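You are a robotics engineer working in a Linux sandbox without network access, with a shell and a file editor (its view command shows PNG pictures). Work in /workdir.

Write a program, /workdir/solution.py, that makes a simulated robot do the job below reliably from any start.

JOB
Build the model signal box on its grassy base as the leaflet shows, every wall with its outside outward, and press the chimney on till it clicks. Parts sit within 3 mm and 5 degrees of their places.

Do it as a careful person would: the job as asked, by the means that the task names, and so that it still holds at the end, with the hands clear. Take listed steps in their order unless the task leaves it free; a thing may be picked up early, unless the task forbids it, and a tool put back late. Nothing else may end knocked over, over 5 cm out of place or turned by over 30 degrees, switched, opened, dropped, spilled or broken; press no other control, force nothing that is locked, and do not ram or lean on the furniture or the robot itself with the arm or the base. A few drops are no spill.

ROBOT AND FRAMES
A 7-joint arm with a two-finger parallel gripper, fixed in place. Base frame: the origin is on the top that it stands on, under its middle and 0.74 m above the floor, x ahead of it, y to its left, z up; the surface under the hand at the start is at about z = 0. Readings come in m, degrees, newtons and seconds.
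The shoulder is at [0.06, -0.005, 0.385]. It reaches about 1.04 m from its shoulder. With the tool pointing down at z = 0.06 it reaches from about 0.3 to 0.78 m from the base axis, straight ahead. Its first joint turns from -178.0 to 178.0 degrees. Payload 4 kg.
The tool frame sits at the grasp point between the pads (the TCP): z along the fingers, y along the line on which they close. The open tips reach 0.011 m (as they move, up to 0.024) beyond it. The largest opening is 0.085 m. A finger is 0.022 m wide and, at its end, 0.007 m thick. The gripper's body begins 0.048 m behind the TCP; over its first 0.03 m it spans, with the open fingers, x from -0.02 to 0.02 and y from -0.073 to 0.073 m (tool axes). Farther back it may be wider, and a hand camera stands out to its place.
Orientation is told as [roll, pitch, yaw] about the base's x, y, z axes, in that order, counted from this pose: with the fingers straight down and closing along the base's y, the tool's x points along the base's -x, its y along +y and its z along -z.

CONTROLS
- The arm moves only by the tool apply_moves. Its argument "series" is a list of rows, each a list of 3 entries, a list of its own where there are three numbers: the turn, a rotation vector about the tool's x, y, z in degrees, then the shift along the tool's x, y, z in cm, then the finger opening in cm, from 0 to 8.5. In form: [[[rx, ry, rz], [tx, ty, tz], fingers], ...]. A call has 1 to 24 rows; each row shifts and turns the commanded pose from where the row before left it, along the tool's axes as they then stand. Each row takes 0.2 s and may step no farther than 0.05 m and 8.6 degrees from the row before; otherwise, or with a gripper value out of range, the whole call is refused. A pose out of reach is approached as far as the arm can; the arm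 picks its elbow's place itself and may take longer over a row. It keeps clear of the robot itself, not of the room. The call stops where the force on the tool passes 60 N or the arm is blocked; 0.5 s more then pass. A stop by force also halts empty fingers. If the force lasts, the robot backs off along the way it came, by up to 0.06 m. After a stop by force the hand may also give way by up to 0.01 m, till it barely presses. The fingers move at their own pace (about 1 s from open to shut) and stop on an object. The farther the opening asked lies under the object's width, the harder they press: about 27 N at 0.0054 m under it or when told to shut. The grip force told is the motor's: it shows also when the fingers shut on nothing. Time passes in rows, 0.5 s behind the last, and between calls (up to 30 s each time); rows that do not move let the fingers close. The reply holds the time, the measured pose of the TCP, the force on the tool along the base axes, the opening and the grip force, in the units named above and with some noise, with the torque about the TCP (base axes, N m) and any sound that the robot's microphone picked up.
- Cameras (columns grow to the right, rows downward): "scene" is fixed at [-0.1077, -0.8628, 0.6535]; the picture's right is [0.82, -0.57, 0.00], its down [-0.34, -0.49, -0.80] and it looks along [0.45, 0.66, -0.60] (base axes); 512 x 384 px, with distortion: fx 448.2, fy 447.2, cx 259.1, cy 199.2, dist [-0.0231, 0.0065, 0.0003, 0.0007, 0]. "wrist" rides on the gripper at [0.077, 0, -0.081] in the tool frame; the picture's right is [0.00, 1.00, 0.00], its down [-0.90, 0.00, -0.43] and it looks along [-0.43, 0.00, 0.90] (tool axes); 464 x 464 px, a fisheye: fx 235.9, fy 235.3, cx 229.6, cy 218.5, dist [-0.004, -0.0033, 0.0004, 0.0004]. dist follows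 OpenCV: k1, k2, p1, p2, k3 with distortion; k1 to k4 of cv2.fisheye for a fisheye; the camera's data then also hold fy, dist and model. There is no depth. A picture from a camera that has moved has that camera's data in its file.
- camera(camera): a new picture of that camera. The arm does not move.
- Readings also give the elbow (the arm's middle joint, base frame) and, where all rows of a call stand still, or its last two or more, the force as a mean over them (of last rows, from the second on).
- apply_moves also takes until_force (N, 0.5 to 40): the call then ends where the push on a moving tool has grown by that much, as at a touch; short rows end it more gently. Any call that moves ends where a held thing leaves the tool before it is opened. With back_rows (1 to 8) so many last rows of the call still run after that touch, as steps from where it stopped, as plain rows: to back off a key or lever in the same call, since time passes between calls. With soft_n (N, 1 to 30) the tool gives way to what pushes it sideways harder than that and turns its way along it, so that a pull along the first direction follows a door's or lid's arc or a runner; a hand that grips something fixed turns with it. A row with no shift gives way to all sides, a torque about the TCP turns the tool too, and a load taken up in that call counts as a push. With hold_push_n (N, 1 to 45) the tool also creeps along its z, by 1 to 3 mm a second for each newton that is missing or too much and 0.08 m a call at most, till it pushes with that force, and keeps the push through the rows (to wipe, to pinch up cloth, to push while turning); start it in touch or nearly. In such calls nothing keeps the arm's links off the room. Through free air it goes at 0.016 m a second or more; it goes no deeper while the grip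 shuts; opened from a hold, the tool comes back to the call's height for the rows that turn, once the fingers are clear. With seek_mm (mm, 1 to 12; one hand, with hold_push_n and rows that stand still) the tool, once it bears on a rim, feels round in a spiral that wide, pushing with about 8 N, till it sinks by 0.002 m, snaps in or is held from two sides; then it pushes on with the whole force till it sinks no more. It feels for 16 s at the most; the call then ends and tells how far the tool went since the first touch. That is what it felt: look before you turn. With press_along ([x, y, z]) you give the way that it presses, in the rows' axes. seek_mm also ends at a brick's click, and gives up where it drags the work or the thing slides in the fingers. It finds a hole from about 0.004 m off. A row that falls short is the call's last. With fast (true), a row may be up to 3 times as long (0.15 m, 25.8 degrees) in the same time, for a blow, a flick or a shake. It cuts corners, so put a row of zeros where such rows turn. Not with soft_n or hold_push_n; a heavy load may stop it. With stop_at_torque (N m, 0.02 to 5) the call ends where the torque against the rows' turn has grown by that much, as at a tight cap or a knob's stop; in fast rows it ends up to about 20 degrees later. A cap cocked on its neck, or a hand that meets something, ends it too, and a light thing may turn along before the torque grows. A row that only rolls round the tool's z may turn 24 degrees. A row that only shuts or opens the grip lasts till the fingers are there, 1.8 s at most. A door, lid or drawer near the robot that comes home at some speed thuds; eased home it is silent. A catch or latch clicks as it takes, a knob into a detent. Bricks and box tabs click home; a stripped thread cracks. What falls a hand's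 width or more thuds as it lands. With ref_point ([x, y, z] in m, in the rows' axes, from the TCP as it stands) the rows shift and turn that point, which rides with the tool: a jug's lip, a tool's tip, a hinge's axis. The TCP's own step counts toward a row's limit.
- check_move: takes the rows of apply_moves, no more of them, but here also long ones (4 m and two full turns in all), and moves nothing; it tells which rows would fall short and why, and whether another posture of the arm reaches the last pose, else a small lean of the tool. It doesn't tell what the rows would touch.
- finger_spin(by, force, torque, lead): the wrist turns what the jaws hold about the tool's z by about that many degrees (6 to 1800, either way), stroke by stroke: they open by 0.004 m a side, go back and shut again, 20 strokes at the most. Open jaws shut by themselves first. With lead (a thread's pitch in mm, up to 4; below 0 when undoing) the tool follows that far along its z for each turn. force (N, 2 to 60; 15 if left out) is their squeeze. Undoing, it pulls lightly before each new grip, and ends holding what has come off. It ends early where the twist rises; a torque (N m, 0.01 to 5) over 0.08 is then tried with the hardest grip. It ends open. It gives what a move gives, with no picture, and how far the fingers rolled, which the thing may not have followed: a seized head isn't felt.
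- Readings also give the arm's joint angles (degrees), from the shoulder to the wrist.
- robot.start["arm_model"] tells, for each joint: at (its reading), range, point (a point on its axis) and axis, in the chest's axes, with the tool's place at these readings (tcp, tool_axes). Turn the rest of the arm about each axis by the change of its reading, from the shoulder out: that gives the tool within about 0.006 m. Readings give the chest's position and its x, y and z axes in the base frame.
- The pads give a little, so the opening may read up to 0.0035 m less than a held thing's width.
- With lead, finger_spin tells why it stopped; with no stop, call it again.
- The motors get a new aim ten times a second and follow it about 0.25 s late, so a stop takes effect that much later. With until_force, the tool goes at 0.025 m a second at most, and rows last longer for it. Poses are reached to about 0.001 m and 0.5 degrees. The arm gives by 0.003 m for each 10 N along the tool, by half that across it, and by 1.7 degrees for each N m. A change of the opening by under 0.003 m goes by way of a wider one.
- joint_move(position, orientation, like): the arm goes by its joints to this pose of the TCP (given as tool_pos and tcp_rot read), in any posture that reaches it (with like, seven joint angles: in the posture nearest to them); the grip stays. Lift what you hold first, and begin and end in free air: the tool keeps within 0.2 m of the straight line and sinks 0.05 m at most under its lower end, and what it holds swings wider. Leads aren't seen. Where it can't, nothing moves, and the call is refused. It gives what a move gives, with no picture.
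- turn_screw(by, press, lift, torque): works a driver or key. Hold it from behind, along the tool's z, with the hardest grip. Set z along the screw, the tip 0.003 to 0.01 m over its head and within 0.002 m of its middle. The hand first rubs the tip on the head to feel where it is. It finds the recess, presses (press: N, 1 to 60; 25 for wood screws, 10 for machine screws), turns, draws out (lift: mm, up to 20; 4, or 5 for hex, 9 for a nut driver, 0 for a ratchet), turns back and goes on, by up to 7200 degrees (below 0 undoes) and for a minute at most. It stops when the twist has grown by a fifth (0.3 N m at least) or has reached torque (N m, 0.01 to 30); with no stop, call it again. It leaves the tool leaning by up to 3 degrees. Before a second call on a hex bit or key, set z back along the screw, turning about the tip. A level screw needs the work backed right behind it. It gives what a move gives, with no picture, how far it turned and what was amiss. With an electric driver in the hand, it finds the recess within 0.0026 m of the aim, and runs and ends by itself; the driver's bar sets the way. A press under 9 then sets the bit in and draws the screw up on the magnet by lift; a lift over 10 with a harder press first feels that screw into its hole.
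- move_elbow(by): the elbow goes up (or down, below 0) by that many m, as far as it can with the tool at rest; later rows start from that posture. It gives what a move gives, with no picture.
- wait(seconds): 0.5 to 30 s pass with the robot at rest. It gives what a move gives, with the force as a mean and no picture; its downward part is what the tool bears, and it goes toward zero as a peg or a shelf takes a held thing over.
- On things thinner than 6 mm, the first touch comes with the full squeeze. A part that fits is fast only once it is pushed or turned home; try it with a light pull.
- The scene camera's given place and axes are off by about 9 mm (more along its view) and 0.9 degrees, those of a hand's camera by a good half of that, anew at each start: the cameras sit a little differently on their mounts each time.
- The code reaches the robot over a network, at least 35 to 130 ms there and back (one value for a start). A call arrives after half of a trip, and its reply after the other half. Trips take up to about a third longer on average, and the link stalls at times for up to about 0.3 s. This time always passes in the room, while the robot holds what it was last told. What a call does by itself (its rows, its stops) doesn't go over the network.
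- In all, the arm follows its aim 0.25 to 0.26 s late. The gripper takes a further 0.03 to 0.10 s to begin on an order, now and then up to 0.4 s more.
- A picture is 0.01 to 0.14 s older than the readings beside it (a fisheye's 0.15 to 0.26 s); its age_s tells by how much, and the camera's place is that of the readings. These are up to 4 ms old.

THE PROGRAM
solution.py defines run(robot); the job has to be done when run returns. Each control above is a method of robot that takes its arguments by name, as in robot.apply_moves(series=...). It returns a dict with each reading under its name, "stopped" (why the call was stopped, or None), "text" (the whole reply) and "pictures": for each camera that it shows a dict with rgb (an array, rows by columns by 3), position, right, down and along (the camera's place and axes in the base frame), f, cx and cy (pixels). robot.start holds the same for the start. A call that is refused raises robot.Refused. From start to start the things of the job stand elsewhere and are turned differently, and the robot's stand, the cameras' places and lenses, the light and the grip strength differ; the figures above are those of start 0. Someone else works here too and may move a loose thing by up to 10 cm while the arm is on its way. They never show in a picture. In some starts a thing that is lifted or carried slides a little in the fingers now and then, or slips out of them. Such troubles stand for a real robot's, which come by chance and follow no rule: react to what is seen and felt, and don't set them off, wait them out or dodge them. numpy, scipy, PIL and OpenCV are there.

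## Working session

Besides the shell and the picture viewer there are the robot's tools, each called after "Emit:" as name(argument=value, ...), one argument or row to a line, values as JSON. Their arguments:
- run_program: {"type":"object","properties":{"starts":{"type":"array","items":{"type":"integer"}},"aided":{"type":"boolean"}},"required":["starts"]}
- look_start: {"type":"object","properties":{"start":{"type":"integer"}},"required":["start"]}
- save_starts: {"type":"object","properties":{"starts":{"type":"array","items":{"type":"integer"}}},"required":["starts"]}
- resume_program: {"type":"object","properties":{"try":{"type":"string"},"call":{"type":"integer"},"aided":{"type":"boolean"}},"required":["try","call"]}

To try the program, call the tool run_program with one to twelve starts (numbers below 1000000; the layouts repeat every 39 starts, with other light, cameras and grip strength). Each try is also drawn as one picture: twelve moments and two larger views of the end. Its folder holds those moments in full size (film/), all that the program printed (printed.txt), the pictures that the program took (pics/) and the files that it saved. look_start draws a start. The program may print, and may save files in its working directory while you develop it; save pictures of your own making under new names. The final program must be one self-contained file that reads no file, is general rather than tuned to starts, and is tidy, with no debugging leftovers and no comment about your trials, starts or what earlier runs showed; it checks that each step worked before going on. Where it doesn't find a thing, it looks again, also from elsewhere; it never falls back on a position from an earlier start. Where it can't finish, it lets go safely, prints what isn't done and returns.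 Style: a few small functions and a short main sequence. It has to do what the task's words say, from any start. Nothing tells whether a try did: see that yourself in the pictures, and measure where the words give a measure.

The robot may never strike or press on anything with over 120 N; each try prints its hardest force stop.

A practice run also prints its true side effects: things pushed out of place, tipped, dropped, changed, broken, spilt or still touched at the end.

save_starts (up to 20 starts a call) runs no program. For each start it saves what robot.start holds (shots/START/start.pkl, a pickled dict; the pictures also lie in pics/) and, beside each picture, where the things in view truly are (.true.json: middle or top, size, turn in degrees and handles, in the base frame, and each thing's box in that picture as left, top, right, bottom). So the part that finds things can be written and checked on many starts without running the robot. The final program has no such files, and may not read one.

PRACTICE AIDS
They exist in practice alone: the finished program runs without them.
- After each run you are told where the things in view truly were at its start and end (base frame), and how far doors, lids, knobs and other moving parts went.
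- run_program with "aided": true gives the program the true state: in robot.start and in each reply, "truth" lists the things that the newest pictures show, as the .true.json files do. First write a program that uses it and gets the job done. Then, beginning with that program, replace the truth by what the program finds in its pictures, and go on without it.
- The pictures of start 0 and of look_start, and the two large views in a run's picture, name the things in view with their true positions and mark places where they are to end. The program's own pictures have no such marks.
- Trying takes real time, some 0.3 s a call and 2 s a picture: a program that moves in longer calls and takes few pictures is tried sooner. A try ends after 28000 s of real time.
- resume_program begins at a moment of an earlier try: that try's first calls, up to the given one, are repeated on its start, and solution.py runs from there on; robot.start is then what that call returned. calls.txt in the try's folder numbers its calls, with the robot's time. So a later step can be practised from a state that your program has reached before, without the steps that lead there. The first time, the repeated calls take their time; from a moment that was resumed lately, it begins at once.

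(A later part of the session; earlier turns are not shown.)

```bash
cd /workdir && cat src/32_colour.py src/35_edges.py src/37_find.py
```

```text
TONES = np.array([[1 / 3, 1, 0], [1 / 3, -1, -1], [1 / 3, 0, 1]])


def likelihood(tones, colour):
    *numbers, light, hue = COLOURS[COLOUR_NAMES[colour]]
    root = np.linalg.cholesky(np.outer(numbers[3:], numbers[3:]) + np.diag([light, hue, hue]) ** 2)
    off = np.float32(inv(root)) @ np.float32(tones - numbers[:3]).T
    return np.maximum(-3.5 * np.log1p((off ** 2).sum(0) / 4) - np.log(np.diag(root)).sum(), -1)


def lattice(low, high, step):
    return np.stack(np.meshgrid(*(np.arange(a, b, step) for a, b in zip(low, high))), -1).astype(np.float32)


class Evidence:
    """How much better the pixels of a view fit a shape's colours than they fit the things that are known."""

    def __init__(self, view, shape, things, around=None):
        self.view, self.shape, self.things = view, shape, things
        size = np.array(view.rgb.shape[1::-1])
        self.low, high = np.zeros(2), size
        if around is not None:
            pixels = view.project(around)
            self.low, high = np.clip(pixels.min(0), 0, size - 8).round(), np.clip(pixels.max(0), 8, size)
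        self.step = max(1, np.sqrt(np.prod(high - self.low)) / 230)
        self.pixels = lattice(self.low, high, self.step)
        flat, grid = self.pixels.reshape(-1, 2), self.pixels.shape[:2]
        self.rays = view.rays(flat)
        self.depth, colour, normal = view.trace(flat, things)
        self.points = view.camera[:3, 3] + self.rays * self.depth[:, None]
        rgb = cv2.remap(cv2.GaussianBlur(view.rgb.astype(np.float32), (0, 0), .4 * self.step), self.pixels, None, cv2.INTER_LINEAR)
        tones = np.log(rgb.reshape(-1, 3) / self.white(things) + .05) @ TONES

        def near(mask, width):
            return cv2.dilate(np.uint8(mask).reshape(grid), np.ones((width, width))).ravel() > 0

        fits = np.array([likelihood(tones, k) for k in range(len(COLOURS))])
        doubt = np.array([np.where(near(colour == k, 3), 0, 4.) for k in range(len(COLOURS))])
        doubt[BLACK, near((normal[:, 2] < .5) & (colour != HAND), 5)] *= .25
        gain = np.clip(fits - (fits - doubt).max(0), -3, 4 * ~near((colour == PAPER) | (colour == HAND), 5))
        blurred = np.array([cv2.dilate(g.reshape(grid), np.ones((3, 3))).ravel() - 4.5 for g in gain])
        self.gain = np.float32(np.maximum(gain, blurred) * view.shows(flat) * (fits.max(0) > -1) * (self.points[:, 0] > -80))

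    def white(self, things):
        """The table top's colour in this picture: the commonest greyish hue where bare table should be."""
        view = self.view
        pixels = lattice((0, 0), view.rgb.shape[1::-1], 8).reshape(-1, 2)
        depth, colour, _ = view.trace(pixels, things)
        bare = (colour == 0) & view.shows(pixels)
        points = (view.camera[:3, 3] + view.rays(pixels) * depth[:, None])[bare]
        rgb = cv2.blur(view.rgb, (3, 3))[tuple(pixels[bare].astype(int).T[::-1])] + 1.
        hue = (np.log(rgb) @ TONES)[:, 1:]
        alike = norm(hue[:, None] - hue[::5], axis=2) < .025
        votes = np.where(norm(points, axis=1) < 550, 1, .1) * (norm(hue - (.06, -.14), axis=1) < .12) @ alike
        return np.median(rgb[alike[:, votes.argmax()]], 0)

    def rough(self, poses, count):
        """The gain of many poses at once, from some points on the shape's faces."""
        every = int(len(self.shape.points) / count) + 1
        face, area = self.shape.face[::every], self.shape.area[::every] * every
        seen = (inv(self.view.camera) @ poses).astype(np.float32)
        points = moved(seen, self.shape.points[::every].astype(np.float32))
        far = norm(points, axis=2)
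        height = inv(seen)[:, :, 3] @ self.shape.planes[face].T
        x, y = np.moveaxis(((self.view.lens(points) - self.low) / self.step + .5).astype(int), 2, 0)
        rows, columns = self.pixels.shape[:2]
        inside = (x >= 0) & (x < columns) & (y >= 0) & (y < rows)
        at = (y * columns + x) * inside
        weight = area * np.maximum(height, 0) / far ** 3 * (inside & (far < self.depth[at] + 8))
        return (self.gain[self.shape.colours[face], at] * weight).sum(1) * self.view.focal.prod()

    def exact(self, T):
        """The gain of one pose and the number of pixels that show it."""
        pixels = self.view.project(moved(T, self.shape.corners))
        flat = self.pixels.reshape(-1, 2)
        at = np.flatnonzero(((flat > pixels.min(0) - 8) & (flat < pixels.max(0) + 8)).all(1) & self.view.shows(flat))
        depth, face = self.shape.cast(moved(inv(T), self.view.camera[None, :3, 3])[0], self.rays[at] @ T[:3, :3])
        hit = depth < self.depth[at] + 3
        return np.array([self.gain[self.shape.colours[face[hit]], at[hit]].sum(), hit.sum()]) * self.step ** 2

    def spots(self, count):
        """Places on the table or on known things where much of the shape's colour lies."""
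        width = self.shape.radius * self.view.focal[0] / self.view.camera[2, 3] / self.step / 2.5
        gain = self.gain[np.unique(self.shape.colours)].max(0).clip(0) * (norm(self.points, axis=1) < 1000)
        gain = cv2.GaussianBlur(gain.reshape(self.pixels.shape[:2]) ** 2, (0, 0), width)
        peaks = np.flatnonzero((gain == cv2.dilate(gain, np.ones((7, 7)))) & (gain > .3))
        return self.points[peaks[np.argsort(-gain.flat[peaks])[:count]]]


def climb(evidence, poses, play, rounds):
    """Improves poses by trial and error, each by itself, within a play along and about the base's axes.
    Each round is (how many of the best to keep, trials for each, share of the play). Gives them best first."""
    random, middle = np.random.default_rng(len(poses)), evidence[0].shape.middle
    for keep, trials, share in rounds:
        poses = poses[:keep, None]
        steps = random.normal(size=(len(poses), trials, 6)) * play * share * (np.arange(trials) > 0)[:, None]
        nudges = twist(steps.reshape(-1, 6)).reshape(-1, trials, 4, 4)
        centres = moved(poses, middle[None])
        nudges[..., :3, 3] += (centres - centres @ np.swapaxes(nudges[..., :3, :3], -1, -2))[:, :, 0]
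        tried = nudges @ poses
        gain = sum(e.rough(tried.reshape(-1, 4, 4), 100 / share ** .8) for e in evidence).reshape(-1, trials)
        poses = tried[np.arange(len(tried)), gain.argmax(1)][np.argsort(-gain.max(1))]
    return poses


@functools.cache
def rests(name):
    """The ways in which a thing may lie, with its middle over the origin; upright comes first."""
    shape, ways = SHAPES[name], []
    for x, y in (0, 0), (90, 0), (-90, 0), (0, 90), (0, -90), (180, 0):
        T = pose(x=x, y=y) @ pose(-shape.middle)
        corners = moved(T, shape.corners)
        foot = corners[corners[:, 2] < corners[:, 2].min() + 1.2]
        if not ways or (shape.radius < 75 and np.ptp(foot[:, :2], axis=0).min() > .25 * np.ptp(corners[:, 2])):
            ways.append(pose((0, 0, -foot[:, 2].min())) @ T)
    return ways




def edge_marks(view, shape, T, things, reach):
    """Points on a thing's visible edges, the pixels where the picture has them, the ways across, and which were found."""
    eye = view.camera[:3, 3]
    points, along, f, g = shape.edges
    facing = shape.planes @ inv(T) @ np.r_[eye, 1] > 0
    sharp = (shape.planes[f, :3] * shape.planes[g, :3]).sum(1) < .88
    keep = np.flatnonzero(((facing[f] != facing[g]) | (facing[f] & sharp)) & view.shows(view.project(moved(T, points))))
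    keep = keep[::len(keep) // 500 + 1]
    points, pixels = points[keep], view.project(moved(T, points[keep]))
    along = view.project(moved(T, points + along[keep])) - pixels
    across = unit(along[:, ::-1]) * (1, -1)
    probes = pixels + across * np.array([-1.8, -.5, .5, 1.8])[:, None, None]
    depth, colour, normal = view.trace(probes.reshape(-1, 2), [(shape, T), *things])
    looks = np.c_[colour, normal].reshape(4, -1, 4)
    change = norm(np.diff(looks, axis=0), axis=2) > .5
    keep = (change[1] & ~change[0] & ~change[2] & (norm(along, axis=1) > .15) & (looks[:, :, 0] != HAND).all(0)
            & (depth.reshape(4, -1)[1:3].min(0) > norm(moved(T, points) - eye, axis=1) - 4))
    points, pixels, across, along = points[keep], pixels[keep], across[keep], unit(along[keep])
    if not keep.any():
        return points, pixels, across, keep[keep]
    steps = np.arange(-reach - 1, reach + 1.1, .5)
    grid = (pixels[:, None] + across[:, None] * steps[:, None]).astype(np.float32)
    image = view.rgb.astype(np.float32)
    profile = sum(cv2.remap(image, grid + np.float32(s * along[:, None]), None, cv2.INTER_CUBIC) for s in (-1.5, 0, 1.5)) / 3
    slope = norm(profile[:, 2:] - profile[:, :-2], axis=2)
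    steps = steps[2:-2]
    best = (slope[:, 1:-1] * np.exp(-(steps / reach) ** 2 / 3)).argmax(1)
    rows = np.arange(len(best))
    a, b, c = (slope[rows, best + i] for i in range(3))
    found = (b >= np.maximum(a, c)) & (b > .06 * (profile[rows, best + 2].mean(1) + 15))
    offset = steps[best] + np.clip((a - c) / (a - 2 * b + c - 1e-6), -1, 1) / 4
    return points, pixels + across * offset[:, None], across, found


def align(shape, placed, count, views, things, reaches):
    """Lays a thing's edges on those in the pictures. Its pose is a function of some numbers that are about 1 at most.
    Gives the pose and the share of its edges that were found in place."""
    def misses(v):
        T = placed(v)
        return np.concatenate([((view.project(moved(T, points[found])) - pixels[found]) * across[found]).sum(1)
                               for view, (points, pixels, across, found) in zip(views, marks)])

    v = np.zeros(count)
    for reach in reaches:
        marks = [edge_marks(view, shape, placed(v), things, reach) for view in views]
        for _ in range(4):
            miss = misses(v)
            slopes = np.stack([misses(v + step) - miss for step in np.eye(count) / 100], 1) * 100
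            weighted = slopes.T / (1 + (4 * miss / reach) ** 2)
            v -= np.linalg.solve(weighted @ slopes + np.eye(count), weighted @ miss + v)
    return placed(v), (np.abs(misses(v)) < .7).sum() / (sum(len(mark[0]) for mark in marks) + 10)


def fit_edges(shape, T, views, things, play, reaches=(3, 2, 1.5, 1.5)):
    """Refines a pose. The play says how far it may be off, along and about the thing's own axes."""
    centre = pose(shape.middle)
    return align(shape, lambda v: T @ centre @ twist(v * play) @ inv(centre), 6, views, things, reaches)


def calibrate(shape, T, views, things):
    """Sets the camera's mount so that several views agree on the pose of a thing that lies level."""
    mount = View.mount

    def placed(v):
        View.mount = mount @ twist(v[:6] * (5, 5, 5, .5, .5, .5))
        return T @ pose((5 * v[6], 5 * v[7], 0), z=2 * v[8])

    return align(shape, placed, 9, views, things, (16, 14, 12, 9, 7, 5, 3, 2, 1.5, 1.5))


# ---------------------------------------------------------------- finding things

Sighting = collections.namedtuple('Sighting', 'pose merit colours edges')


def convincing(sighting):
    return sighting.colours > .7 and sighting.edges > .4


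def evidence_near(name, T, views, things, margin=10):
    shape = SHAPES[name]
    ball = (shape.radius + margin) * unit(np.array(list(itertools.product((-1, 0, 1), repeat=3))))
    return [Evidence(view, shape, things, moved(T, shape.middle + ball)) for view in views]


def sunk(shape, T, things):
    """The share of a thing that would lie inside the table or other things."""
    points = moved(T, (shape.points - 1.5 * shape.planes[shape.face, :3])[::len(shape.points) // 200 + 1])
    return np.any([points[:, 2] < 0, *(other.distance(moved(inv(P), points)) < 0 for other, P in things)], 0).mean()


def sighting(T, edges, evidence, trust=1.):
    """A pose with its merit, its gain for each pixel and the share of its edges that were found, less what is sunk."""
    gain, area = sum(e.exact(T) for e in evidence)
    edges *= np.clip(1.1 - 2 * sunk(evidence[0].shape, T, evidence[0].things), 0, 1)
    return Sighting(T, trust * gain * edges ** 2, gain / (area + 20), edges)


def rested(shape, T, things):
    """The pose in which a thing that is about at T comes to rest on the table or on other things."""
    points = moved(T, np.vstack([shape.points[shape.planes[shape.face, :3] @ T[2, :3] < -.5], shape.corners]))
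    centre, support = moved(T, shape.centre[None])[0], np.zeros(len(points))
    eye = centre + (0, 0, 2000)
    rays = unit(points - eye)
    for other, P in things:
        if norm((moved(P, other.middle[None])[0] - centre)[:2]) < other.radius + shape.radius:
            top = eye[2] + rays[:, 2] * other.cast(moved(inv(P), eye[None])[0], rays @ P[:3, :3])[0]
            support = np.where((top > support) & (top < points[:, 2] + 4), top, support)
    x, y, _ = (points - centre).T
    rise, *tilt = linprog([1, 0, 0], np.c_[x * 0 - 1, -y, x], points[:, 2] - support,
                          bounds=[(None, None), (-.2, .2), (-.2, .2)]).x
    return twist([*(centre + (0, 0, rise)), *np.degrees(tilt), 0]) @ pose(-centre) @ T


def slide(shape, T, views, things, reaches=(3, 2, 1.5), play=2):
    """Refines a pose by shifting it level and turning it about the vertical."""
    middle = moved(T, shape.middle[None])[0]
    return align(shape, lambda v: pose(middle + (play * v[0], play * v[1], 0), z=3 * v[2]) @ pose(-middle) @ T,
                 3, views, things, reaches)


def judged(T, evidence, things):
    """The better of two fits near T: one that is free, and one that rests on what is under it and is trusted more."""
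    shape, views = evidence[0].shape, [e.view for e in evidence]
    free = sighting(*fit_edges(shape, T, views, things, np.array((2, 2, 2, 3, 3, 3))), evidence, .55)
    T = free.pose
    for _ in range(2):
        T, edges = slide(shape, rested(shape, T, things), views, things)
    return max(free, sighting(T, edges, evidence), key=lambda s: s.merit)


def settle_big(T, evidence, things):
    """The best sighting near T of a big thing that lies flat on the table."""
    shape, views = evidence[0].shape, [e.view for e in evidence]
    T = pose((*T[:2, 3], 0), z=np.degrees(np.arctan2(T[1, 0], T[0, 0])))
    fits = [slide(shape, T @ pose((x, 0, 0)), views, things, (14, 12, 10, 8, 5, 3, 2), 8) for x in (0, -25, 25)]
    return sighting(*max(fits, key=lambda fit: fit[1]), evidence)


def oriented(name, T, was, views, things):
    """A wall fills the same room in four poses. Gives the one whose colours fit, else the one least turned from how it was."""
    middle, evidence = pose(SHAPES[name].middle), evidence_near(name, T, views, things)
    twins = [T @ middle @ turn @ inv(middle) for turn in (pose(), pose(x=180), pose(y=180), pose(z=180))]
    return max(twins, key=lambda T: sighting(T, 1, evidence).colours - apart(T, was)[1] / 1200)


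def ends_found(shape, T, views, things, along):
    """The share that is found in place of those edges which tell where a thing is along a line."""
    hits, total = 0, 3
    for view in views:
        points, pixels, across, found = edge_marks(view, shape, T, things, 1.5)
        here = view.project(moved(T, points))
        weight = np.abs(((view.project(moved(T, points) + along) - here) * across).sum(1))
        hits, total = hits + weight @ (found & (np.abs(((here - pixels) * across).sum(1)) < .7)), total + weight.sum()
    return hits / total


def settle_wall(name, T, views, things):
    """The best sighting of a wall that stands in a slot, where it may have slid along or leant over."""
    shape, evidence = SHAPES[name], evidence_near(name, T, views, things)
    along, foot = unit(np.cross(T[:3, 1], (0, 0, 1))), moved(T, shape.middle[None])[0]
    foot[2] = moved(T, shape.corners)[:, 2].min()
    shifts, turns = np.array([3 * along + (0, 0, .1), 2 * along + (0, 0, 1)]) @ T[:3, :3]
    play = np.abs(np.r_[shifts + (0, .7, 0), turns]) + .05
    fits = []
    for leaning in 0, -8, 8:
        if all(edges < .6 for _, edges in fits):
            fits.append(fit_edges(shape, twist([*foot, *leaning * along]) @ pose(-foot) @ T, views, things, play))
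    T = max(fits, key=lambda fit: fit[1])[0]
    shifted = [pose(x * along) @ T for x in np.arange(-14, 15, 1.5)]
    shifted.sort(key=lambda T: -ends_found(shape, T, views, things, along))
    fits = [fit_edges(shape, T, views, things, play, (2, 1.5, 1.5)) for T in shifted[:4]]
    return max((sighting(*fit, evidence) for fit in fits), key=lambda s: ends_found(shape, s.pose, views, things, along))


def settle(name, T, views, things, play=6):
    """The sighting that fits these views best, among the poses near T and their look-alikes."""
    shape, evidence = SHAPES[name], evidence_near(name, T, views, things, 3 * play)
    low = max(moved(T, shape.corners)[:, 2].min(), 0)
    ground = pose((*moved(T, shape.middle[None])[0, :2], low))
    along = T[:3, np.argmax(np.ptp(shape.corners, axis=0) * (np.abs(T[2, :3]) < .7))]
    yaw = np.degrees(np.arctan2(along[1], along[0]))
    poses = np.array([ground @ pose(z=yaw + turn) @ rest for rest in rests(name) for turn in range(0, 360, 90)])
    heights = {0, 6} if low < 10 else {moved(rested(shape, poses[0], things), shape.corners)[:, 2].min()}
    tilt = min(6, 200 / shape.radius)
    rounds = [(48, 30, 1), (25, 30, .7), (12, 30, .7), (12, 30, .5), (8, 30, .5), (8, 30, .3), (5, 30, .3), (4, 30, .2), (3, 30, .1)]
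    level = climb(evidence, np.vstack([pose((0, 0, z - low)) @ poses for z in heights]), np.array([play, play, 0, 0, 0, 2 * tilt]), rounds)
    leaning = climb(evidence, np.vstack([[T], poses]), np.array([play, play, 5, tilt, tilt, 2 * tilt]), rounds)
    best = max((judged(T, evidence, things) for T in [*level, *leaning]), key=lambda s: s.merit)
    twin = judged(best.pose @ pose(shape.middle, z=180) @ pose(-shape.middle), evidence, things)
    return twin if twin.colours > best.colours and twin.edges > .8 * best.edges else best


def search(name, views, things, shunned=()):
    """The best sighting of a thing anywhere in these views, away from the shunned places, or None."""
    shape = SHAPES[name]
    evidence = [Evidence(view, shape, things) for view in views]
    spots = [spot for e in evidence for spot in e.spots(5) if all(norm(spot - point) > 30 for point in shunned)]
    turns = np.array([pose(z=yaw) @ rest for rest in rests(name) for yaw in range(0, 360, 30)])
    play = np.array([1, 1, 0, 0, 0, 0]) * (8 + shape.radius / 4) + (0, 0, 0, 0, 0, 15)
    rough = []
    while spots:
        same = norm(np.subtract(spots, spots[0]), axis=1) < 15 + shape.radius / 2
        poses = np.vstack([pose(spot) @ turns for spot in np.array(spots)[same]])
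        rounds = [(400, 6, 1), (40, 12, 1), (20, 16, .6), (10, 20, .4), (6, 30, .25), (4, 30, .15), (3, 30, .08), (2, 30, .04)]
        T = climb(evidence, poses, play, rounds)[0]
        rough.append((sum(e.exact(T)[0] for e in evidence), T))
        spots = list(np.array(spots)[~same])
    found = []
    for gain, T in sorted(rough, key=lambda pair: -pair[0])[:5]:
        if gain > 0 and not (found and convincing(found[-1]) and found[-1].edges > .55):
            found.append(settle(name, T, views, things) if shape.radius < 120 else settle_big(T, evidence, things))
    return max(found, key=lambda s: s.merit * s.edges, default=None)


def room_corner(views, things):
    """Where the walls of the room meet: the corner of the quadrant that holds the most table and the least wall."""
    steps, gain = np.arange(-1000, 1500, 10), 0
    for view in views:
        e = Evidence(view, SHAPES['room'], things)
        x, y, z = e.points.T
        gain += np.histogram2d(x, y, [steps, steps], weights=e.gain[PAPER] * (z < 1))[0]
    return pose((*steps[list(np.unravel_index(gain.cumsum(0).cumsum(1).argmin(), gain.shape))] + 10, 0))
```

```bash
cd /workdir && cat src/50_arm.py src/60_plan.py
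```

```text
# ---------------------------------------------------------------- the arm

DOWN = pose(y=180)
SLIDE = 26  # how far a part may slide down in the fingers


class Trouble(Exception):
    """A step did not work."""


def raised(T, by):
    return pose((0, 0, by)) @ T


def lean(T):
    """How far the tool points off the vertical."""
    return np.degrees(np.arccos(np.clip(-T[..., 2, 2], -1, 1)))


def polar(T):
    """Tool poses as the wrist's bearing, radius and height, the tool's yaw from that bearing, and its tilt."""
    x, y, z = np.moveaxis(T[..., :3, 3] - WRIST * T[..., :3, 2] - SHOULDER, -1, 0)
    bearing, yaw = np.degrees(np.arctan2([y, -T[..., 1, 0] - T[..., 0, 1]], [x, T[..., 1, 1] - T[..., 0, 0]]))
    tilt = lean(T) / (norm(T[..., :2, 2], axis=-1) + 1e-9)
    return np.array([bearing, np.hypot(x, y), z, (yaw - bearing) % 360, T[..., 1, 2] * tilt, -T[..., 0, 2] * tilt])


def from_polar(bearing, radius, z, yaw, *tilt):
    wrist = pose(SHOULDER, z=bearing) @ (radius, 0, z, 1)
    return twist([*wrist[:3], *tilt, 0]) @ pose(z=bearing + yaw) @ DOWN @ pose((0, 0, WRIST))


def wrist_bend(T):
    """The angle by which the tool points below the forearm's line, and the angle between the two."""
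    bearing, radius, z = polar(T)[:3]
    span, turn = np.hypot(radius, z), np.radians(bearing)
    droop = np.arccos(np.clip((span ** 2 + 314.4 ** 2 - 420.8 ** 2) / (2 * 314.4 * span), -1, 1)) - np.arctan2(z, radius)
    out, down = np.cos(turn) * T[..., 0, 2] + np.sin(turn) * T[..., 1, 2], -T[..., 2, 2]
    return np.degrees([np.arctan2(down, out) - droop, np.arccos(np.clip(np.cos(droop) * out + np.sin(droop) * down, -1, 1))])


def reachable(T):
    """Whether the elbow and the wrist joints allow these tool poses."""
    bearing, radius, z, yaw = polar(T)[:4]
    return (radius > 252) & (np.hypot(radius, z) < 716) & (abs(yaw - 180) < 160) & (abs(bearing) < 125) & (wrist_bend(T)[1] < 105)


def line(A, B, step=45):
    """Poses along the straight line from A to B."""
    v = untwist(inv(A) @ B)
    n = int(max(norm(v[:3]) / step, norm(v[3:]) / 8)) + 1
    return [A @ twist(v * i / n) for i in range(1, n + 1)]


def swing(A, B):
    """Poses from A to B round the robot, so that the wrist stays in reach and within its turning range."""
    a, b = polar(A), polar(B)
    for n in itertools.count(len(line(A, B))):
        path = [from_polar(*q) for q in np.linspace(a, b, n + 1)]
        if all(np.less(apart(P, Q), (48, 8.4)).all() for P, Q in zip(path, path[1:])):
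            return path[1:]


def gap(points, things, least):
    """How near these points come to the things, where that is less than the given distance."""
    low, high = points.min(0) - least, points.max(0) + least
    for shape, T in things:
        bounds = moved(T, shape.bounds)
        if (bounds.max(0) > low).all() and (bounds.min(0) < high).all():
            own = (points - T[:3, 3]) @ T[:3, :3]
            own = own[(np.abs(own - shape.middle) < shape.bounds[-1] - shape.middle + max(least, 0)).all(1)]
            least = shape.distance(own).min(initial=least) if len(own) else least
    return least


def clear(T, opening, things, margin, load=(), every=2):
    """Whether the hand at T and its load, even if that has slid down, keep this far from the things and the table."""
    fingers = hand(round(opening))
    parts = [(moved(T, HAND_BODY.points[::every]), margin + 4),
             (moved(T, np.vstack([fingers.points[::every], fingers.corners])), margin),
             *((moved(raised(T @ P, -by), shape.points[::5]), room) for shape, P in load for by, room in ((0, margin), (SLIDE, 1)))]
    return all(gap(points, things, room) >= room and points[:, 2].min() >= min(room, 2) for points, room in parts)


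class Arm:
    """Moves the tool through poses and keeps the last readings."""

    def __init__(self, robot):
        self.robot, self.load, self.hold, self.heard = robot, [], None, ''
        self.note(robot.start)
        self.aim, self.opening = self.tool, min(85, self.width)
        picture = robot.start['pictures']['wrist']
        axes = Rotation.from_matrix(np.c_[picture['right'], picture['down'], picture['along']]).as_rotvec(degrees=True)
        View.mount = inv(self.tool) @ twist([*np.multiply(picture['position'], 1000), *axes])

    def note(self, reply):
        roll, pitch, yaw = reply['tcp_rot']
        self.tool = pose(np.multiply(reply['tool_pos'], 1000), z=yaw, y=pitch, x=roll) @ DOWN
        self.width, self.joints = reply['gripper_width'] * 1000, reply['joint angles']
        self.heard += str(reply.get('heard') or '')

    def rows(self, path):
        moves = [untwist(inv(A) @ B) for A, B in zip(path, path[1:])]
        return [[v[3:].tolist(), (v[:3] / 10).tolist(), self.opening / 10] for v in moves]

    def follow(self, path, rest=0, **options):
        """Goes through the poses and rests for some rows. Tells whether nothing stopped it."""
        path = [self.aim, *path]
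        path += path[-1:] * rest
        rows = self.rows(path)
        for i in range(0, len(rows), 24):
            reply = self.robot.apply_moves(series=rows[i:i + 24], **options)
            self.note(reply)
            aim = path[min(i + 24, len(rows))]
            stopped = reply['stopped'] or np.greater(apart(aim, self.tool), (12, 5)).any()
            self.aim = self.tool if stopped else aim
            if self.load and abs(self.width - self.hold) > 2.5:
                self.hold = self.width
                raise Trouble('it has slipped')
            if stopped:
                return False
        return True

    def creep(self, T, point=(0, 0, 0), within=.35):
        """Brings the tool, and above all a point that rides with it, to a pose that is near.
        The arm rounds its aims, so they are shifted by what is missing till the tool is near enough."""
        for share in 1, 1, .7, .6, .6, .5:
            here, there = moved(np.array([self.tool, T]), np.array([point], float))[:, 0]
            turn = Rotation.from_matrix(T[:3, :3] @ self.tool[:3, :3].T).as_rotvec(degrees=True)
            turn *= norm(turn) > .42
            if norm((there - here) * (1, 1, .3)) < within and not turn.any():
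                break
            aim = twist(np.r_[here + share * (there - here), share * turn]) @ pose(-here) @ self.aim
            if not self.follow(line(self.aim, aim), rest=1):
                raise Trouble('the hand met something')

    def feel(self, shift, force, step=1., rest=0):
        """Moves in small steps till the force has grown by so much. Tells whether it has."""
        count = int(np.ceil(norm(shift) / step))
        path = [pose(np.multiply(shift, i / count)) @ self.aim for i in range(1, count + 1)]
        return not self.follow(path, rest, until_force=force)

    def grip(self, opening):
        self.load, self.opening = [], float(np.clip(opening, 0, 85))
        self.follow([], rest=1)
        self.hold = self.width

    def allows(self, path):
        """Whether the joints can follow these poses."""
        rows = self.rows([self.aim, *path[::-(len(path) // 25 + 1)][::-1]])
        return 'would fall short' not in self.robot.check_move(series=rows)

    def route(self, goal, things):
        """The lowest clear way, above all loose things, to a pose over the goal: direct, or else by a detour near the robot."""
        openings = {round(max(self.width, 0))} | (set() if self.load else {round(self.opening)})
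        points = np.vstack([hand(min(openings)).corners, *(moved(P, shape.corners) for shape, P in self.load)])
        for margin, height, detour in itertools.product((14, 4, -4), range(82, 300, 14), (False, True)):
            up, over = (raised(T, max(0, height - moved(T, points)[:, 2].min())) for T in (self.aim, goal))
            bearing, _, z, yaw = (polar(up) + polar(over))[:4] / 2
            via = from_polar(bearing, 400, z, yaw, 0, 0)
            path = [up, *(swing(up, via) + swing(via, over) if detour else swing(up, over))]
            if all(clear(T, opening, things, margin, self.load, 4) for T in path[::-1] for opening in openings):
                path = line(self.aim, up)[:-1] + path[int(up[2, 3] == self.aim[2, 3]):]
                if self.allows(path):
                    return path
        raise Trouble('there is no clear way')

    def unwind(self, things):
        """Brings a wrist that has flipped over, or an elbow that has strayed, back to the usual posture, high over the table."""
        yaw = np.clip(polar(self.aim)[3] - self.joints[6] / 2, 10, 350)
        there, usual = (from_polar(-50, 330, 200, turn, -19, -16) for turn in (yaw, 180))
        if not self.follow(self.route(there, things), rest=2):
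            raise Trouble('the arm was stopped on its way')
        orientation = Rotation.from_matrix((usual @ DOWN)[:3, :3]).as_euler('xyz', degrees=True)
        with contextlib.suppress(self.robot.Refused):
            self.note(self.robot.joint_move(position=(usual[:3, 3] / 1000).tolist(), orientation=orientation.tolist(),
                                            like=[-50, 15, 0, 120, 0, 22, 0]))
            self.aim = self.tool

    def travel(self, goal, things):
        """Goes over the goal and feels its way down from there."""
        if not self.load and (abs(self.joints[4]) > 100 or abs(self.joints[2]) > 75):
            self.unwind(things)
        path = self.route(goal, things)
        if not self.follow(path, rest=2):
            raise Trouble('the arm was stopped on its way')
        if path[-1][2, 3] > goal[2, 3] + .01 and self.feel(goal[:3, 3] - path[-1][:3, 3], 7, 15, rest=2):
            raise Trouble('the hand met something')

    def look(self):
        return View(self.robot.camera(camera='wrist')['pictures']['wrist'], self.tool, round(max(self.width, 0)), self.load)


# ---------------------------------------------------------------- planning

# The leaflet's order. Each part has the part that takes it, its pose there, and how far above that it first meets it.
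PLACES = {
    'staircase': ('base', pose((-113, 11.2, 18)), 3),
    'locking frame': ('base', pose((0, 0, 18)), 3),
    'plain short wall': ('base', pose((-65, 0, 18), z=-90), 56),
    'plain long wall': ('base', pose((0, 42, 18), z=180), 56),
    'brick door wall': ('base', pose((65, 0, 18), z=90), 56),
    'windowed wall': ('base', pose((0, -42, 18)), 56),
    'floor': ('base', pose((0, 0, 74)), 5),
    'stove': ('floor', pose((38, 18, 6)), 5),
    'lever frame': ('floor', pose((-8, -20, 6)), 3),
    'boarded door wall': ('floor', pose((-65, 0, 6), z=-90), 50),
    'long boarded wall': ('floor', pose((0, 42, 6), z=180), 50),
    'short glazed wall': ('floor', pose((65, 0, 6), z=90), 50),
    'long glazed wall': ('floor', pose((0, -42, 6)), 50),
    'roof': ('floor', pose((0, 0, 50)), 7),
    'chimney': ('roof', pose((42, 32, 25)), 6),
}
ALIKE = {'locking frame': 180, 'chimney': 90, 'stove': 15}
# Pairs of faces to hold: their middle with y across them, the width between them, and their size along x and z.
HANDLES = {
    'staircase': [(pose((10, 0, 35)), 22, (28, 24)), (pose((0, 0, 3), z=90), 70, (22, 6))],
    'locking frame': [(pose((0, 0, 16)), 18.2, (40, 20)), (pose((0, 0, 13), z=90), 70, (18, 26))],
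    'lever frame': [(pose((0, 0, 7)), 13.8, (40, 14)), (pose((0, 0, 7), z=90), 60, (14, 14))],
    'floor': [(pose((-6, 13, 17)), 14, (36, 20))],
    'roof': [(pose((0, 0, 40)), 14.5, (40, 16))],
    'stove': [(pose((0, 0, 14)), 16, (6, 20))],
    'chimney': [(pose((0, 0, 17)), 16, (14, 22))],
}
for name in RACK_SLOTS:
    length, _, height = np.ptp(SHAPES[name].corners, axis=0)
    HANDLES[name] = [(pose((0, 0, height - 14)), 5, (56, 28)), (pose((0, 0, height / 2), x=90), height, (length, 5)),
                     (pose((0, 0, height / 2), z=90, y=90), length, (height, 5))][:2 + int(length < 80)]
Move = collections.namedtuple('Move', 'start goal grasp width opening release')


def things(world, *without):
    return [(SHAPES[name], T) for name, T in world.items() if name not in without]


def alike(name, T):
    """The poses in which a part looks the same as in this one."""
    return [T @ pose(z=turn) for turn in range(0, 360, ALIKE.get(name, 360))]


def place(world, name):
    host, T, _ = PLACES[name]
    return world[host] @ T


@functools.cache
def grasps(name):
    """Tool poses in a part's frame, their widths and costs. It is best if much of the pads touches, over the centre of mass."""
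    pad = np.array([(x, 0, -z) for x in np.arange(-10.5, 11) for z in np.arange(.5, 28)])
    found = []
    for handle, width, (length, height) in HANDLES[name]:
        centre = moved(inv(handle), SHAPES[name].centre[None])[0]
        for tilt, x, z in itertools.product(range(-180, 180, 6), np.linspace(-1, 1, 7) * min(length / 2 + 4, 18),
                                            np.linspace(-1, 1, 11) * (height / 2 + 3.5)):
            tips = pose((x, 0, z), y=180 + tilt)
            touch = moved(tips, pad)
            touch = touch[(np.abs(touch[:, 0]) <= length / 2) & (np.abs(touch[:, 2]) <= height / 2)]
            if len(touch) > 14:
                cost = 15 * np.log(len(pad) / len(touch)) + np.abs(touch.mean(0) - centre) @ (.8, 0, .2) + np.hypot(x, z) / 5
                found += [(handle @ tips @ pose((0, 0, -tip(width)), z=flip), width, cost + width / 3) for flip in (0, 180)]
    return [np.array(column) for column in zip(*found)]


def way_out(T):
    """The steepest direction in which the open fingers slide off what is between them."""
    return unit(np.array([0, 0, 1]) - T[2, 1] * T[:3, 1])


def possible(tools):
    """A quick test of tool poses: in reach, closing about level and off the table."""
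    lowest = moved(tools, np.array([(11, 0, 12), (-11, 0, 12), (-45, 0, -80), (112, 0, -80)]))[..., 2].min(-1)
    return reachable(tools) & reachable(raised(tools, 70)) & (abs(tools[..., 2, 1]) < .72) & (lowest > 0)


def opening_for(shape, T, grasp, width, others, margin):
    """The opening with which the hand can come to a part at T in this grasp, or leave it; None if there is none."""
    tool = T @ grasp
    for opening in np.minimum(width + np.array([12, 7] if margin > 1 else [4]), 85):
        if all(clear(pose(way_out(tool) * height) @ tool, opening, others, margin) for height in (0, 12, 30, 60)):
            return opening if clear(tool, opening, [(shape, T)], 1) else None


def moves(name, start, goals, others, steepest, failed):
    """Yields ways to take a part with one grasp to one of some poses that differ in place and yaw, the best first.
    Tool poses like those that have failed come later."""
    if not len(goals):
        return
    tools, widths, costs = grasps(name)
    starts, goals, shape = np.array(alike(name, start)), np.array(goals), SHAPES[name]
    tilt, picks = lean(goals[0] @ tools), starts[:, None] @ tools
    drops = np.zeros((len(goals), len(tools)), bool)
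    drops[:, tilt < steepest] = possible(goals[:, None] @ tools[tilt < steepest])
    costs = costs + lean(picks) ** 2 / 100 + tilt ** 2 / 70 + abs(polar(picks)[3] - 160) / 60 + 30 * abs(picks[..., 2, 1])
    costs += np.clip(10 - wrist_bend(picks)[0], 0, 30) / 3
    for T in failed:
        costs += 8 * ((picks[..., :3, :3] * T[:3, :3]).sum((-1, -2)) > 2.9)
    options = [(costs[i, j] + extra, i, j, margin) for i, j in np.argwhere(possible(picks) & drops.any(0) & (lean(picks) < 62))
               for margin, extra in ((4, 0), (2, 8), (1, 20))]
    options.sort()
    for k in np.unique(np.geomspace(1, len(options), 4000).astype(int)) if options else ():
        _, i, j, margin = options[k - 1]
        opening = opening_for(shape, starts[i], tools[j], widths[j], others, margin)
        for goal in sorted(goals[drops[:, j]], key=lambda T: abs(polar(T @ tools[j])[3] - 150)) if opening else ():
            release = opening_for(shape, goal, tools[j], widths[j], others, max(margin, 1.5))
            if release:
                yield Move(starts[i], goal, tools[j], widths[j], opening, release)


def stances(name, T):
    """The ways in which a part can wait for a new grasp, those most like its pose T first. Walls can stand on end."""
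    shape, ways = SHAPES[name], rests(name)
    if name in RACK_SLOTS:
        ways = ways + [pose((0, 0, shape.bounds[-1, 0]), y=turn) @ pose(-shape.middle) for turn in (90, -90)]
    return sorted(ways, key=lambda way: -way[2, :3] @ T[2, :3])


def stands(name, T):
    """Whether a part is a wall that stands on an edge."""
    return name in RACK_SLOTS and abs(T[2, 1]) < .25 and np.abs(T[2, :3]).max() > .96


def stopovers(world, name, stance):
    """Poses in which a part can wait for a new grasp: a standing wall in a free slot, others on the bare table."""
    others = things(world, name, 'rack')
    if stands(name, stance):
        slots = [world['rack'] @ pose((x, y, 6), z=turn) @ stance for x, y in RACK_SLOTS.values() for turn in (0, 180)]
        return [T for T in slots if gap(moved(T, SHAPES[name].points), others, 8) == 8]
    others = things(world, name)
    ring = np.array([(0, 0, 10)] + [pose(z=a)[:3, :3] @ (SHAPES[name].radius, 0, 10) for a in range(0, 360, 30)])
    spots = [(x, y, 0) for x in range(100, 601, 40) for y in range(-680, 681, 40)
             if 400 < np.hypot(x - SHOULDER[0], y) < 560 and gap(ring + (x, y, 0), others, 50) == 50]
    spots.sort(key=lambda spot: norm(spot - world[name][:3, 3]))
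    return [pose(spot, z=yaw) @ stance for spot in spots[:12:3] for yaw in range(0, 360, 30)]


def plan(world, name, stops, failed=()):
    """The first move of a way that takes a part to its place with so many stopovers, or None."""
    others, start = things(world, name), world[name]
    if not stops:
        return next(moves(name, start, alike(name, place(world, name)), others, 50 if name in RACK_SLOTS else 27, failed), None)
    ways = stances(name, start)
    for stance in rests(name)[:1] if stops == 1 else ways[:1] if stops == 3 else ways:
        waits = stopovers(world, name, stance)
        for move in itertools.islice(moves(name, start, waits, others, 62, failed), 40 // stops ** 2):
            if plan({**world, name: move.goal}, name, stops - 1):
                return move


def handy(world, name):
    """Whether a part can be taken straight to its place, with room to spare, once those before it are built in."""
    world = dict(world)
    for other in itertools.takewhile(name.__ne__, PLACES):
        if PLACES[other][0] in world:
            world[other] = place(world, other)
    move = plan(world, name, 0)
    return bool(move) and move.opening > move.width + 5


def redirected(world, name, move, goals):
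    """The move of a held part, changed to end at the first of these goals that its grasp allows."""
    for goal in goals:
        release = possible(goal @ move.grasp) and opening_for(SHAPES[name], goal, move.grasp, move.width, things(world), 1.5)
        if release:
            return move._replace(goal=goal, release=release)
    raise Trouble('the hand cannot take it there')


def viewpoint(point, distance, things, cost):
    """The cheapest tool pose from which the camera sees a point, clear of the fingers, from about this distance."""
    tools = np.array([pose(point, z=yaw) @ DOWN @ pose(y=pitch, x=roll) @ pose(-View.mount[:3, 3] - far * pose(y=-18)[:3, 2])
                      for yaw in range(0, 360, 20) for pitch in range(-45, 46, 15) for roll in (-25, 0, 25)
                      for far in (distance, distance + 50)])
    for T in sorted(tools[reachable(tools) & (wrist_bend(tools)[0] > 8)], key=lambda T: cost(T) + lean(T) + norm(T[:3, 3] - point) / 2):
        eye = moved(T, View.mount[None, :3, 3])[0]
        if clear(T, 85, things, 15, every=4) and gap(np.linspace(eye, point, 30)[:-8], things, 8) == 8:
            return T
    raise Trouble('there is no clear view')
```

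```bash
cd /workdir && cat src/70_work.py
```

```text
# ---------------------------------------------------------------- keeping track of things

SURVEY = (-10, 400), (-50, 600), (-80, 420), (-45, 340), (25, 400), (60, 400)
LOOSE = 'base', 'leaflet', 'rack', 'floor', 'roof', 'board', 'staircase', 'locking frame', 'lever frame', 'chimney', 'stove'


class Bench:
    """The arm, the poses of the things that are known, which thing carries which, and the parts that are in place."""

    def __init__(self, robot):
        self.arm, self.world, self.carrier, self.built = Arm(robot), {'stand': np.eye(4)}, {}, []
        self.held, self.move, self.failed = None, None, []

    def things(self, *without):
        return things(self.world, *without)

    def middle(self, name):
        return moved(self.world[name], SHAPES[name].middle[None])[0]

    def riders(self, name):
        return [rider for other, under in self.carrier.items() if under == name for rider in (other, *self.riders(other))]

    def update(self, name, T):
        """Notes a new pose. What stands on the thing goes along."""
        for rider in self.riders(name):
            self.world[rider] = T @ inv(self.world[name]) @ self.world[rider]
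        self.world[name] = T

    def forget(self, name):
        self.world.pop(name, None)
        self.carrier.pop(name, None)

    def look_at(self, point, distance, earlier=(), face=(0, 0, 0)):
        """A picture of a point, from near the hand but away from the earlier views, and if need be with a face in sight."""
        def cost(T):
            eye = moved(T, View.mount[None, :3, 3])[0]
            spacing = min([110] + [norm(eye - view.camera[:3, 3]) for view in earlier])
            facing = np.clip(unit(eye - point) @ face, -.5, .6)
            return abs(polar(T)[3] - polar(self.arm.aim)[3]) / 3 - 2 * spacing - 400 * abs(facing)

        self.arm.opening = 85
        self.arm.travel(viewpoint(point, distance, self.things(), cost), self.things())
        return self.arm.look()

    def look_round(self, turn):
        """Pictures of the whole table from above, from other places at each turn."""
        views = []
        for bearing, radius in SURVEY:
            self.arm.travel(from_polar(bearing + (0, -12, 10)[turn % 3], radius, 245, (90, 130, 240)[turn % 3], 0, 0), self.things())
            views.append(self.arm.look())
        return views

    def stays(self, name, views, least=.35):
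        """Whether a thing is still about where it was; its pose is then refined."""
        T, edges = slide(SHAPES[name], self.world[name], views, self.things(name), (3, 2, 1.5, 1.5))
        if edges > least:
            self.update(name, T)
        return edges > least

    def seek(self, name, views, shunned=()):
        """Searches these views for a thing and tells whether it was found. A doubtful find does where none is known."""
        others = self.things(name, *self.riders(name))
        found = search('full rack' if name == 'rack' else name, views, others, shunned)
        if found and (convincing(found) or name not in self.world or (self.riders(name) and found.colours > .7)):
            self.update(name, found.pose)
            return True
        return False


def take_stock(bench, views):
    """Searches these views for the things that are not known yet, or that are no longer where they were."""
    world = bench.world
    for name in LOOSE:
        if name in bench.built or name == bench.held:
            continue
        new = name not in world
        if new or slide(SHAPES[name], world[name], views, bench.things(name))[1] < .3:
            bench.seek(name, views)
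        if new and name == 'rack' and name in world:
            world.update({wall: world[name] @ pose((x, y, 6)) for wall, (x, y) in RACK_SLOTS.items()})
            bench.carrier.update(dict.fromkeys(RACK_SLOTS, name))
        if new and name == 'board' and {'board', 'floor'} < set(world):
            world[name] = min((world[name] @ pose(z=turn) for turn in (0, 180)),
                              key=lambda T: norm((T @ pose((-45, -48, 0)) - world['floor'])[:2, 3]))


def get_ready(bench):
    """Sets the camera's mount on the base, and finds the things on the table."""
    mount = View.mount
    for turn in range(4):
        bench.world, View.mount = {'stand': np.eye(4)}, mount
        views, close = bench.look_round(turn), []
        bench.world['room'] = room_corner(views, bench.things())
        if bench.seek('base', views) and bench.seek('leaflet', views):
            while len(close) < 4:
                close.append(bench.look_at(bench.world['base'][:3, 3] + (0, 0, 50), 200, close))
            bench.world['base'], edges = calibrate(SHAPES['base'], bench.world['base'], close + views, bench.things('base'))
            if edges > .5:
                bench.forget('leaflet')
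                return take_stock(bench, views)
    raise Trouble('the base is not to be seen clearly')


def sight(bench, name, views, was):
    """Refines a part's pose from close views. Tells whether it is there."""
    T, others = bench.world[name], bench.things(name)
    found = (settle_wall if stands(name, T) else settle)(name, T, views, others)
    there = found.edges > .45 and found.colours > (0 if name in RACK_SLOTS else .7)
    if there:
        bench.world[name] = oriented(name, found.pose, was, views, others) if name in RACK_SLOTS else found.pose
    return there


def locate(bench, name):
    """Makes sure of a part's pose with close views, and gives these. Where it isn't, the search goes farther and farther."""
    refuted, was = [], bench.world.get(name)
    for turn in range(6):
        views, T = [], bench.world.get(name)
        while T is not None and len(views) < 2:
            face = -T[:3, 1] * stands(name, T)
            views.append(bench.look_at(bench.middle(name), 130 + SHAPES[name].radius / 2, views, face))
            if sight(bench, name, views, was):
                return views
        if views:
            refuted.append(bench.middle(name))
        if turn % 2 or not views or not bench.seek(name, views):
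            views = bench.look_round(turn)
            take_stock(bench, views)
            if name not in bench.carrier or apart(T, bench.world[name])[0] < 3:
                bench.forget(name)
                bench.seek(name, views, refuted[1:])
        else:
            bench.carrier.pop(name, None)
    raise Trouble('it is nowhere to be seen')


# ---------------------------------------------------------------- handling parts

HOVER = 58 + SLIDE
NUDGES = (0, 0), (0, 0), (.8, 0), (-.8, 0), (0, .8), (0, -.8), (1.5, 0), (-1.5, 0), (0, 1.5), (0, -1.5)


def pick(bench, name, move, views):
    """Takes a part as the move says, and lifts it."""
    arm, others = bench.arm, bench.things(name)
    tool, arm.opening = move.start @ move.grasp, float(move.opening)
    arm.travel(pose(way_out(tool) * 45) @ tool, bench.things())
    views = [*views, arm.look()]
    found = (settle_wall(name, move.start, views, others) if stands(name, move.start)
             else judged(move.start, evidence_near(name, move.start, views, others), others))
    if found.edges < .35 or np.greater(apart(found.pose, move.start), (8, 10)).any():
        raise Trouble('it is not where it was')
    bench.world[name], tool = found.pose, found.pose @ move.grasp
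    arm.creep(pose(way_out(tool) * 32) @ tool, within=.7)
    if arm.feel(tool[:3, 3] - arm.tool[:3, 3], 5, 4):
        raise Trouble('the fingers met something')
    arm.creep(tool, within=.6)
    arm.grip(0)
    if not -min(4, move.width / 2) < arm.width - move.width < 2.5:
        arm.grip(move.opening)
        raise Trouble('the fingers missed it')
    grasp = move.grasp @ twist(untwist(inv(tool) @ arm.tool) * (1, 0, 1, 0, 1, 0))
    arm.load, bench.held, bench.move = [(SHAPES[name], inv(grasp))], name, move._replace(start=found.pose, grasp=grasp)
    bench.forget(name)
    if not arm.follow(line(arm.aim, raised(arm.aim, 15), 5) + [raised(arm.aim, 40)]):
        raise Trouble('it does not lift')


def lookouts(move, aside):
    """Tool poses from which the camera sees the goal of a held part."""
    at = move.goal[:3, 3]
    for height in HOVER, HOVER + 50:
        tools = [pose(at + (0, 0, height), z=turn) @ pose(-at) @ move.goal @ move.grasp for turn in (0, 40, -40, 80, -80)]
        yield next(filter(reachable, np.array(tools) @ pose((-aside, 0, 0))), tools[0])


def approach(bench, name, host):
    """Carries the held part towards its goal, and makes sure of the pose of the thing that is to take it."""
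    seat = inv(bench.world[host]) @ bench.move.goal
    for turn in range(4):
        views = []
        for tool in lookouts(bench.move, 100 if SHAPES[name].radius > 80 else 0):
            bench.arm.travel(tool, bench.things())
            views.append(bench.arm.look())
            if bench.stays(host, views, .25 if host == 'rack' else .35):
                bench.move = bench.move._replace(goal=bench.world[host] @ seat)
                return
        if host in bench.built and (turn == 2 or bench.stays('base', views)):
            bench.built.remove(host)
            raise Trouble(f'the {host} is not as it was')
        if turn or not bench.seek('rack' if host == 'rack' else 'base', views):
            take_stock(bench, bench.look_round(turn))
        bench.move = redirected(bench.world, name, bench.move, [bench.world[host] @ seat])
    raise Trouble(f'the {host} is not to be seen clearly')


def lower(arm, goal, grasp, entry):
    """Lowers the held part towards its goal till it touches. Gives the height that is left, if it has not slid."""
    seat, shape = goal @ grasp, arm.load[0][0]
    corners = moved(goal, shape.corners)
    foot = moved(inv(seat), corners[corners[:, 2] < corners[:, 2].min() + 1]).mean(0)
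    height = arm.tool[2, 3] - seat[2, 3]
    for low, step, force in (entry + SLIDE + 2, 8, 5), (entry + 3, 1.5, 3), (entry - 4, 1, 4), (SLIDE + 2, 4, 6), (3, 1.5, 4), (-4, 1, 4):
        if low < height - .5:
            if height > entry:
                arm.creep(raised(seat, height), foot, .35 if step < 2 else 1)
            if arm.feel((0, 0, low - height), force, step):
                return arm.tool[2, 3] - seat[2, 3]
            height = low
    raise Trouble('there is nothing under it')


def insert(arm, goal, grasp, entry):
    """Feels the held part into its seat. As it may have slid in the fingers, a touch beside the seat tells the rim's height."""
    def again(x, y, height):
        arm.follow(line(arm.aim, raised(arm.aim, height + 3 - (arm.tool - goal @ grasp)[2, 3])))
        return lower(arm, goal @ pose((x, y, 0)), grasp, entry)

    first, inside = lower(arm, goal, grasp, entry), entry / 2 if entry < 20 else SLIDE + 2
    if first < inside:
        return
    if entry < 20:
        rim = again(4, 4, first + entry)
        inside = max(inside, rim - entry / 2)
    elif first > entry - 3:
        rim = first
    else:
        raise Trouble('it jams')
    if not any(again(x, y, max(rim, first)) < inside for x, y in NUDGES):
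        raise Trouble('it does not go in')


def press(arm, till_click):
    """Pushes the held part home."""
    for force in (8, 14, 20, 28) if till_click else (7,):
        arm.feel((0, 0, -8), force)
        if not till_click or 'snap' in arm.heard or 'click' in arm.heard:
            return
    raise Trouble('it does not click')


def put(bench, name, final):
    """Takes the held part to its goal, which is its place or a stopover, and lets go there."""
    arm = bench.arm
    host, _, entry = PLACES[name] if final else ('rack', None, 9) if stands(name, bench.move.goal) else (None, None, 0)
    if host:
        approach(bench, name, host)
    goal, grasp, arm.heard = bench.move.goal, bench.move.grasp, ''
    if np.greater(apart(arm.aim, raised(goal @ grasp, HOVER)), (8, 3)).any():
        arm.travel(raised(goal @ grasp, HOVER), bench.things())
    if host:
        insert(arm, goal, grasp, entry)
        press(arm, final and name == 'chimney')
        bench.carrier[name] = host
    else:
        lower(arm, goal, grasp, entry)
    bench.world[name] = goal
    arm.grip(bench.move.release)
    bench.held = None
    arm.follow(line(arm.aim, raised(arm.aim, 30), 8) + [raised(arm.aim, 60)], rest=2)


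def seated(bench, name):
    """Whether a picture from where the hand is shows the part just as it should sit."""
    view = bench.arm.look()
    T, edges = fit_edges(SHAPES[name], bench.world[name], [view], bench.things(name), (1, 1, .2, .5, .2, .7))
    if edges > .42:
        bench.world[name] = T
    return edges > .42 and in_place(bench.world, name)


def in_place(world, name):
    middle = pose(SHAPES[name].middle)
    return any(np.less(apart(world[name] @ middle, T @ middle), (2, 3 + 5 * (name == 'stove'))).all()
               for T in alike(name, place(world, name)))


def recover(bench, turn):
    """After trouble: backs off, looks round, and sets a part down if it is still in the hand."""
    arm, name, move = bench.arm, bench.held, bench.move
    arm.follow([], rest=2)
    T = arm.tool @ inv(move.grasp) if name else None
    if name and arm.width < 1.5:
        arm.load, bench.held = [], None
        bench.world[name] = raised(T, move.start[2, 3] - T[2, 3])
    arm.feel((0, 0, 40), 10, 10)
    if turn > 2 or not bench.held:
        take_stock(bench, bench.look_round(turn))
    if bench.held:
        waits = [wait for pose_ in (move.goal, move.start) for wait in stopovers({**bench.world, name: T}, name, stances(name, pose_)[0])]
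        bench.move = redirected(bench.world, name, move, waits)
        put(bench, name, False)


def carry(bench, name, move, views, final):
    bench.failed.append(move.start @ move.grasp)
    pick(bench, name, move, views)
    put(bench, name, final)
    bench.failed = []


def set_aside(bench, name):
    """Moves a part to the bare table while the house is still low, unless it is handy. Tells whether that is settled."""
    world = bench.world
    if name in world and handy(world, name):
        return True
    views = locate(bench, name)
    for stance in [] if handy(world, name) else [rests(name)[0], stances(name, world[name])[0]]:
        for move in moves(name, world[name], stopovers(world, name, stance), things(world, name), 62, bench.failed):
            carry(bench, name, move, views, False)
            return True
    return True


def build_in(bench, name):
    """Makes one move with a part. Tells whether it is in its place now, or has to wait for the part that takes it."""
    host = PLACES[name][0]
    if host not in ['base', *bench.built]:
        return True
    views = locate(bench, name)
    if not in_place(bench.world, name):
        plans = ((stops, plan(bench.world, name, stops, bench.failed)) for stops in range(4))
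        stops, move = next((pair for pair in plans if pair[1]), (0, None))
        if not move:
            raise Trouble('there is no way to take it')
        carry(bench, name, move, views, not stops)
        if stops or not seated(bench, name):
            return False
    bench.carrier[name] = host
    bench.built.append(name)
    return True


def persist(step, bench, name):
    """Repeats a step with a part till it is done, and starts over after trouble."""
    trouble = None
    for turn in range(16):
        try:
            if trouble:
                recover(bench, turn)
            trouble = None
            if step(bench, name):
                return
        except Trouble as error:
            trouble = error
            print(f'{name}: {trouble}')
    raise Trouble(f'the {name} keeps failing')


def withdraw(arm):
    """Lets go of whatever is held, at the first touch below it, and lifts the hand clear."""
    if arm.load:
        arm.load = []
        arm.feel((0, 0, -arm.tool[2, 3]), 4, 3)
        arm.grip(arm.width + 10)
    arm.feel((0, 0, 100), 10, 20)


def run(robot):
    bench = Bench(robot)
    try:
        get_ready(bench)
        for name in 'stove', 'lever frame', 'chimney':
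            persist(set_aside, bench, name)
        for name in [*PLACES] * 3:
            if name not in bench.built:
                persist(build_in, bench, name)
    except (Trouble, robot.Refused) as trouble:
        print(f'Stopped: {trouble}')
    withdraw(bench.arm)
    if len(bench.built) < len(PLACES):
        print('Not in place:', ', '.join(name for name in PLACES if name not in bench.built))
```

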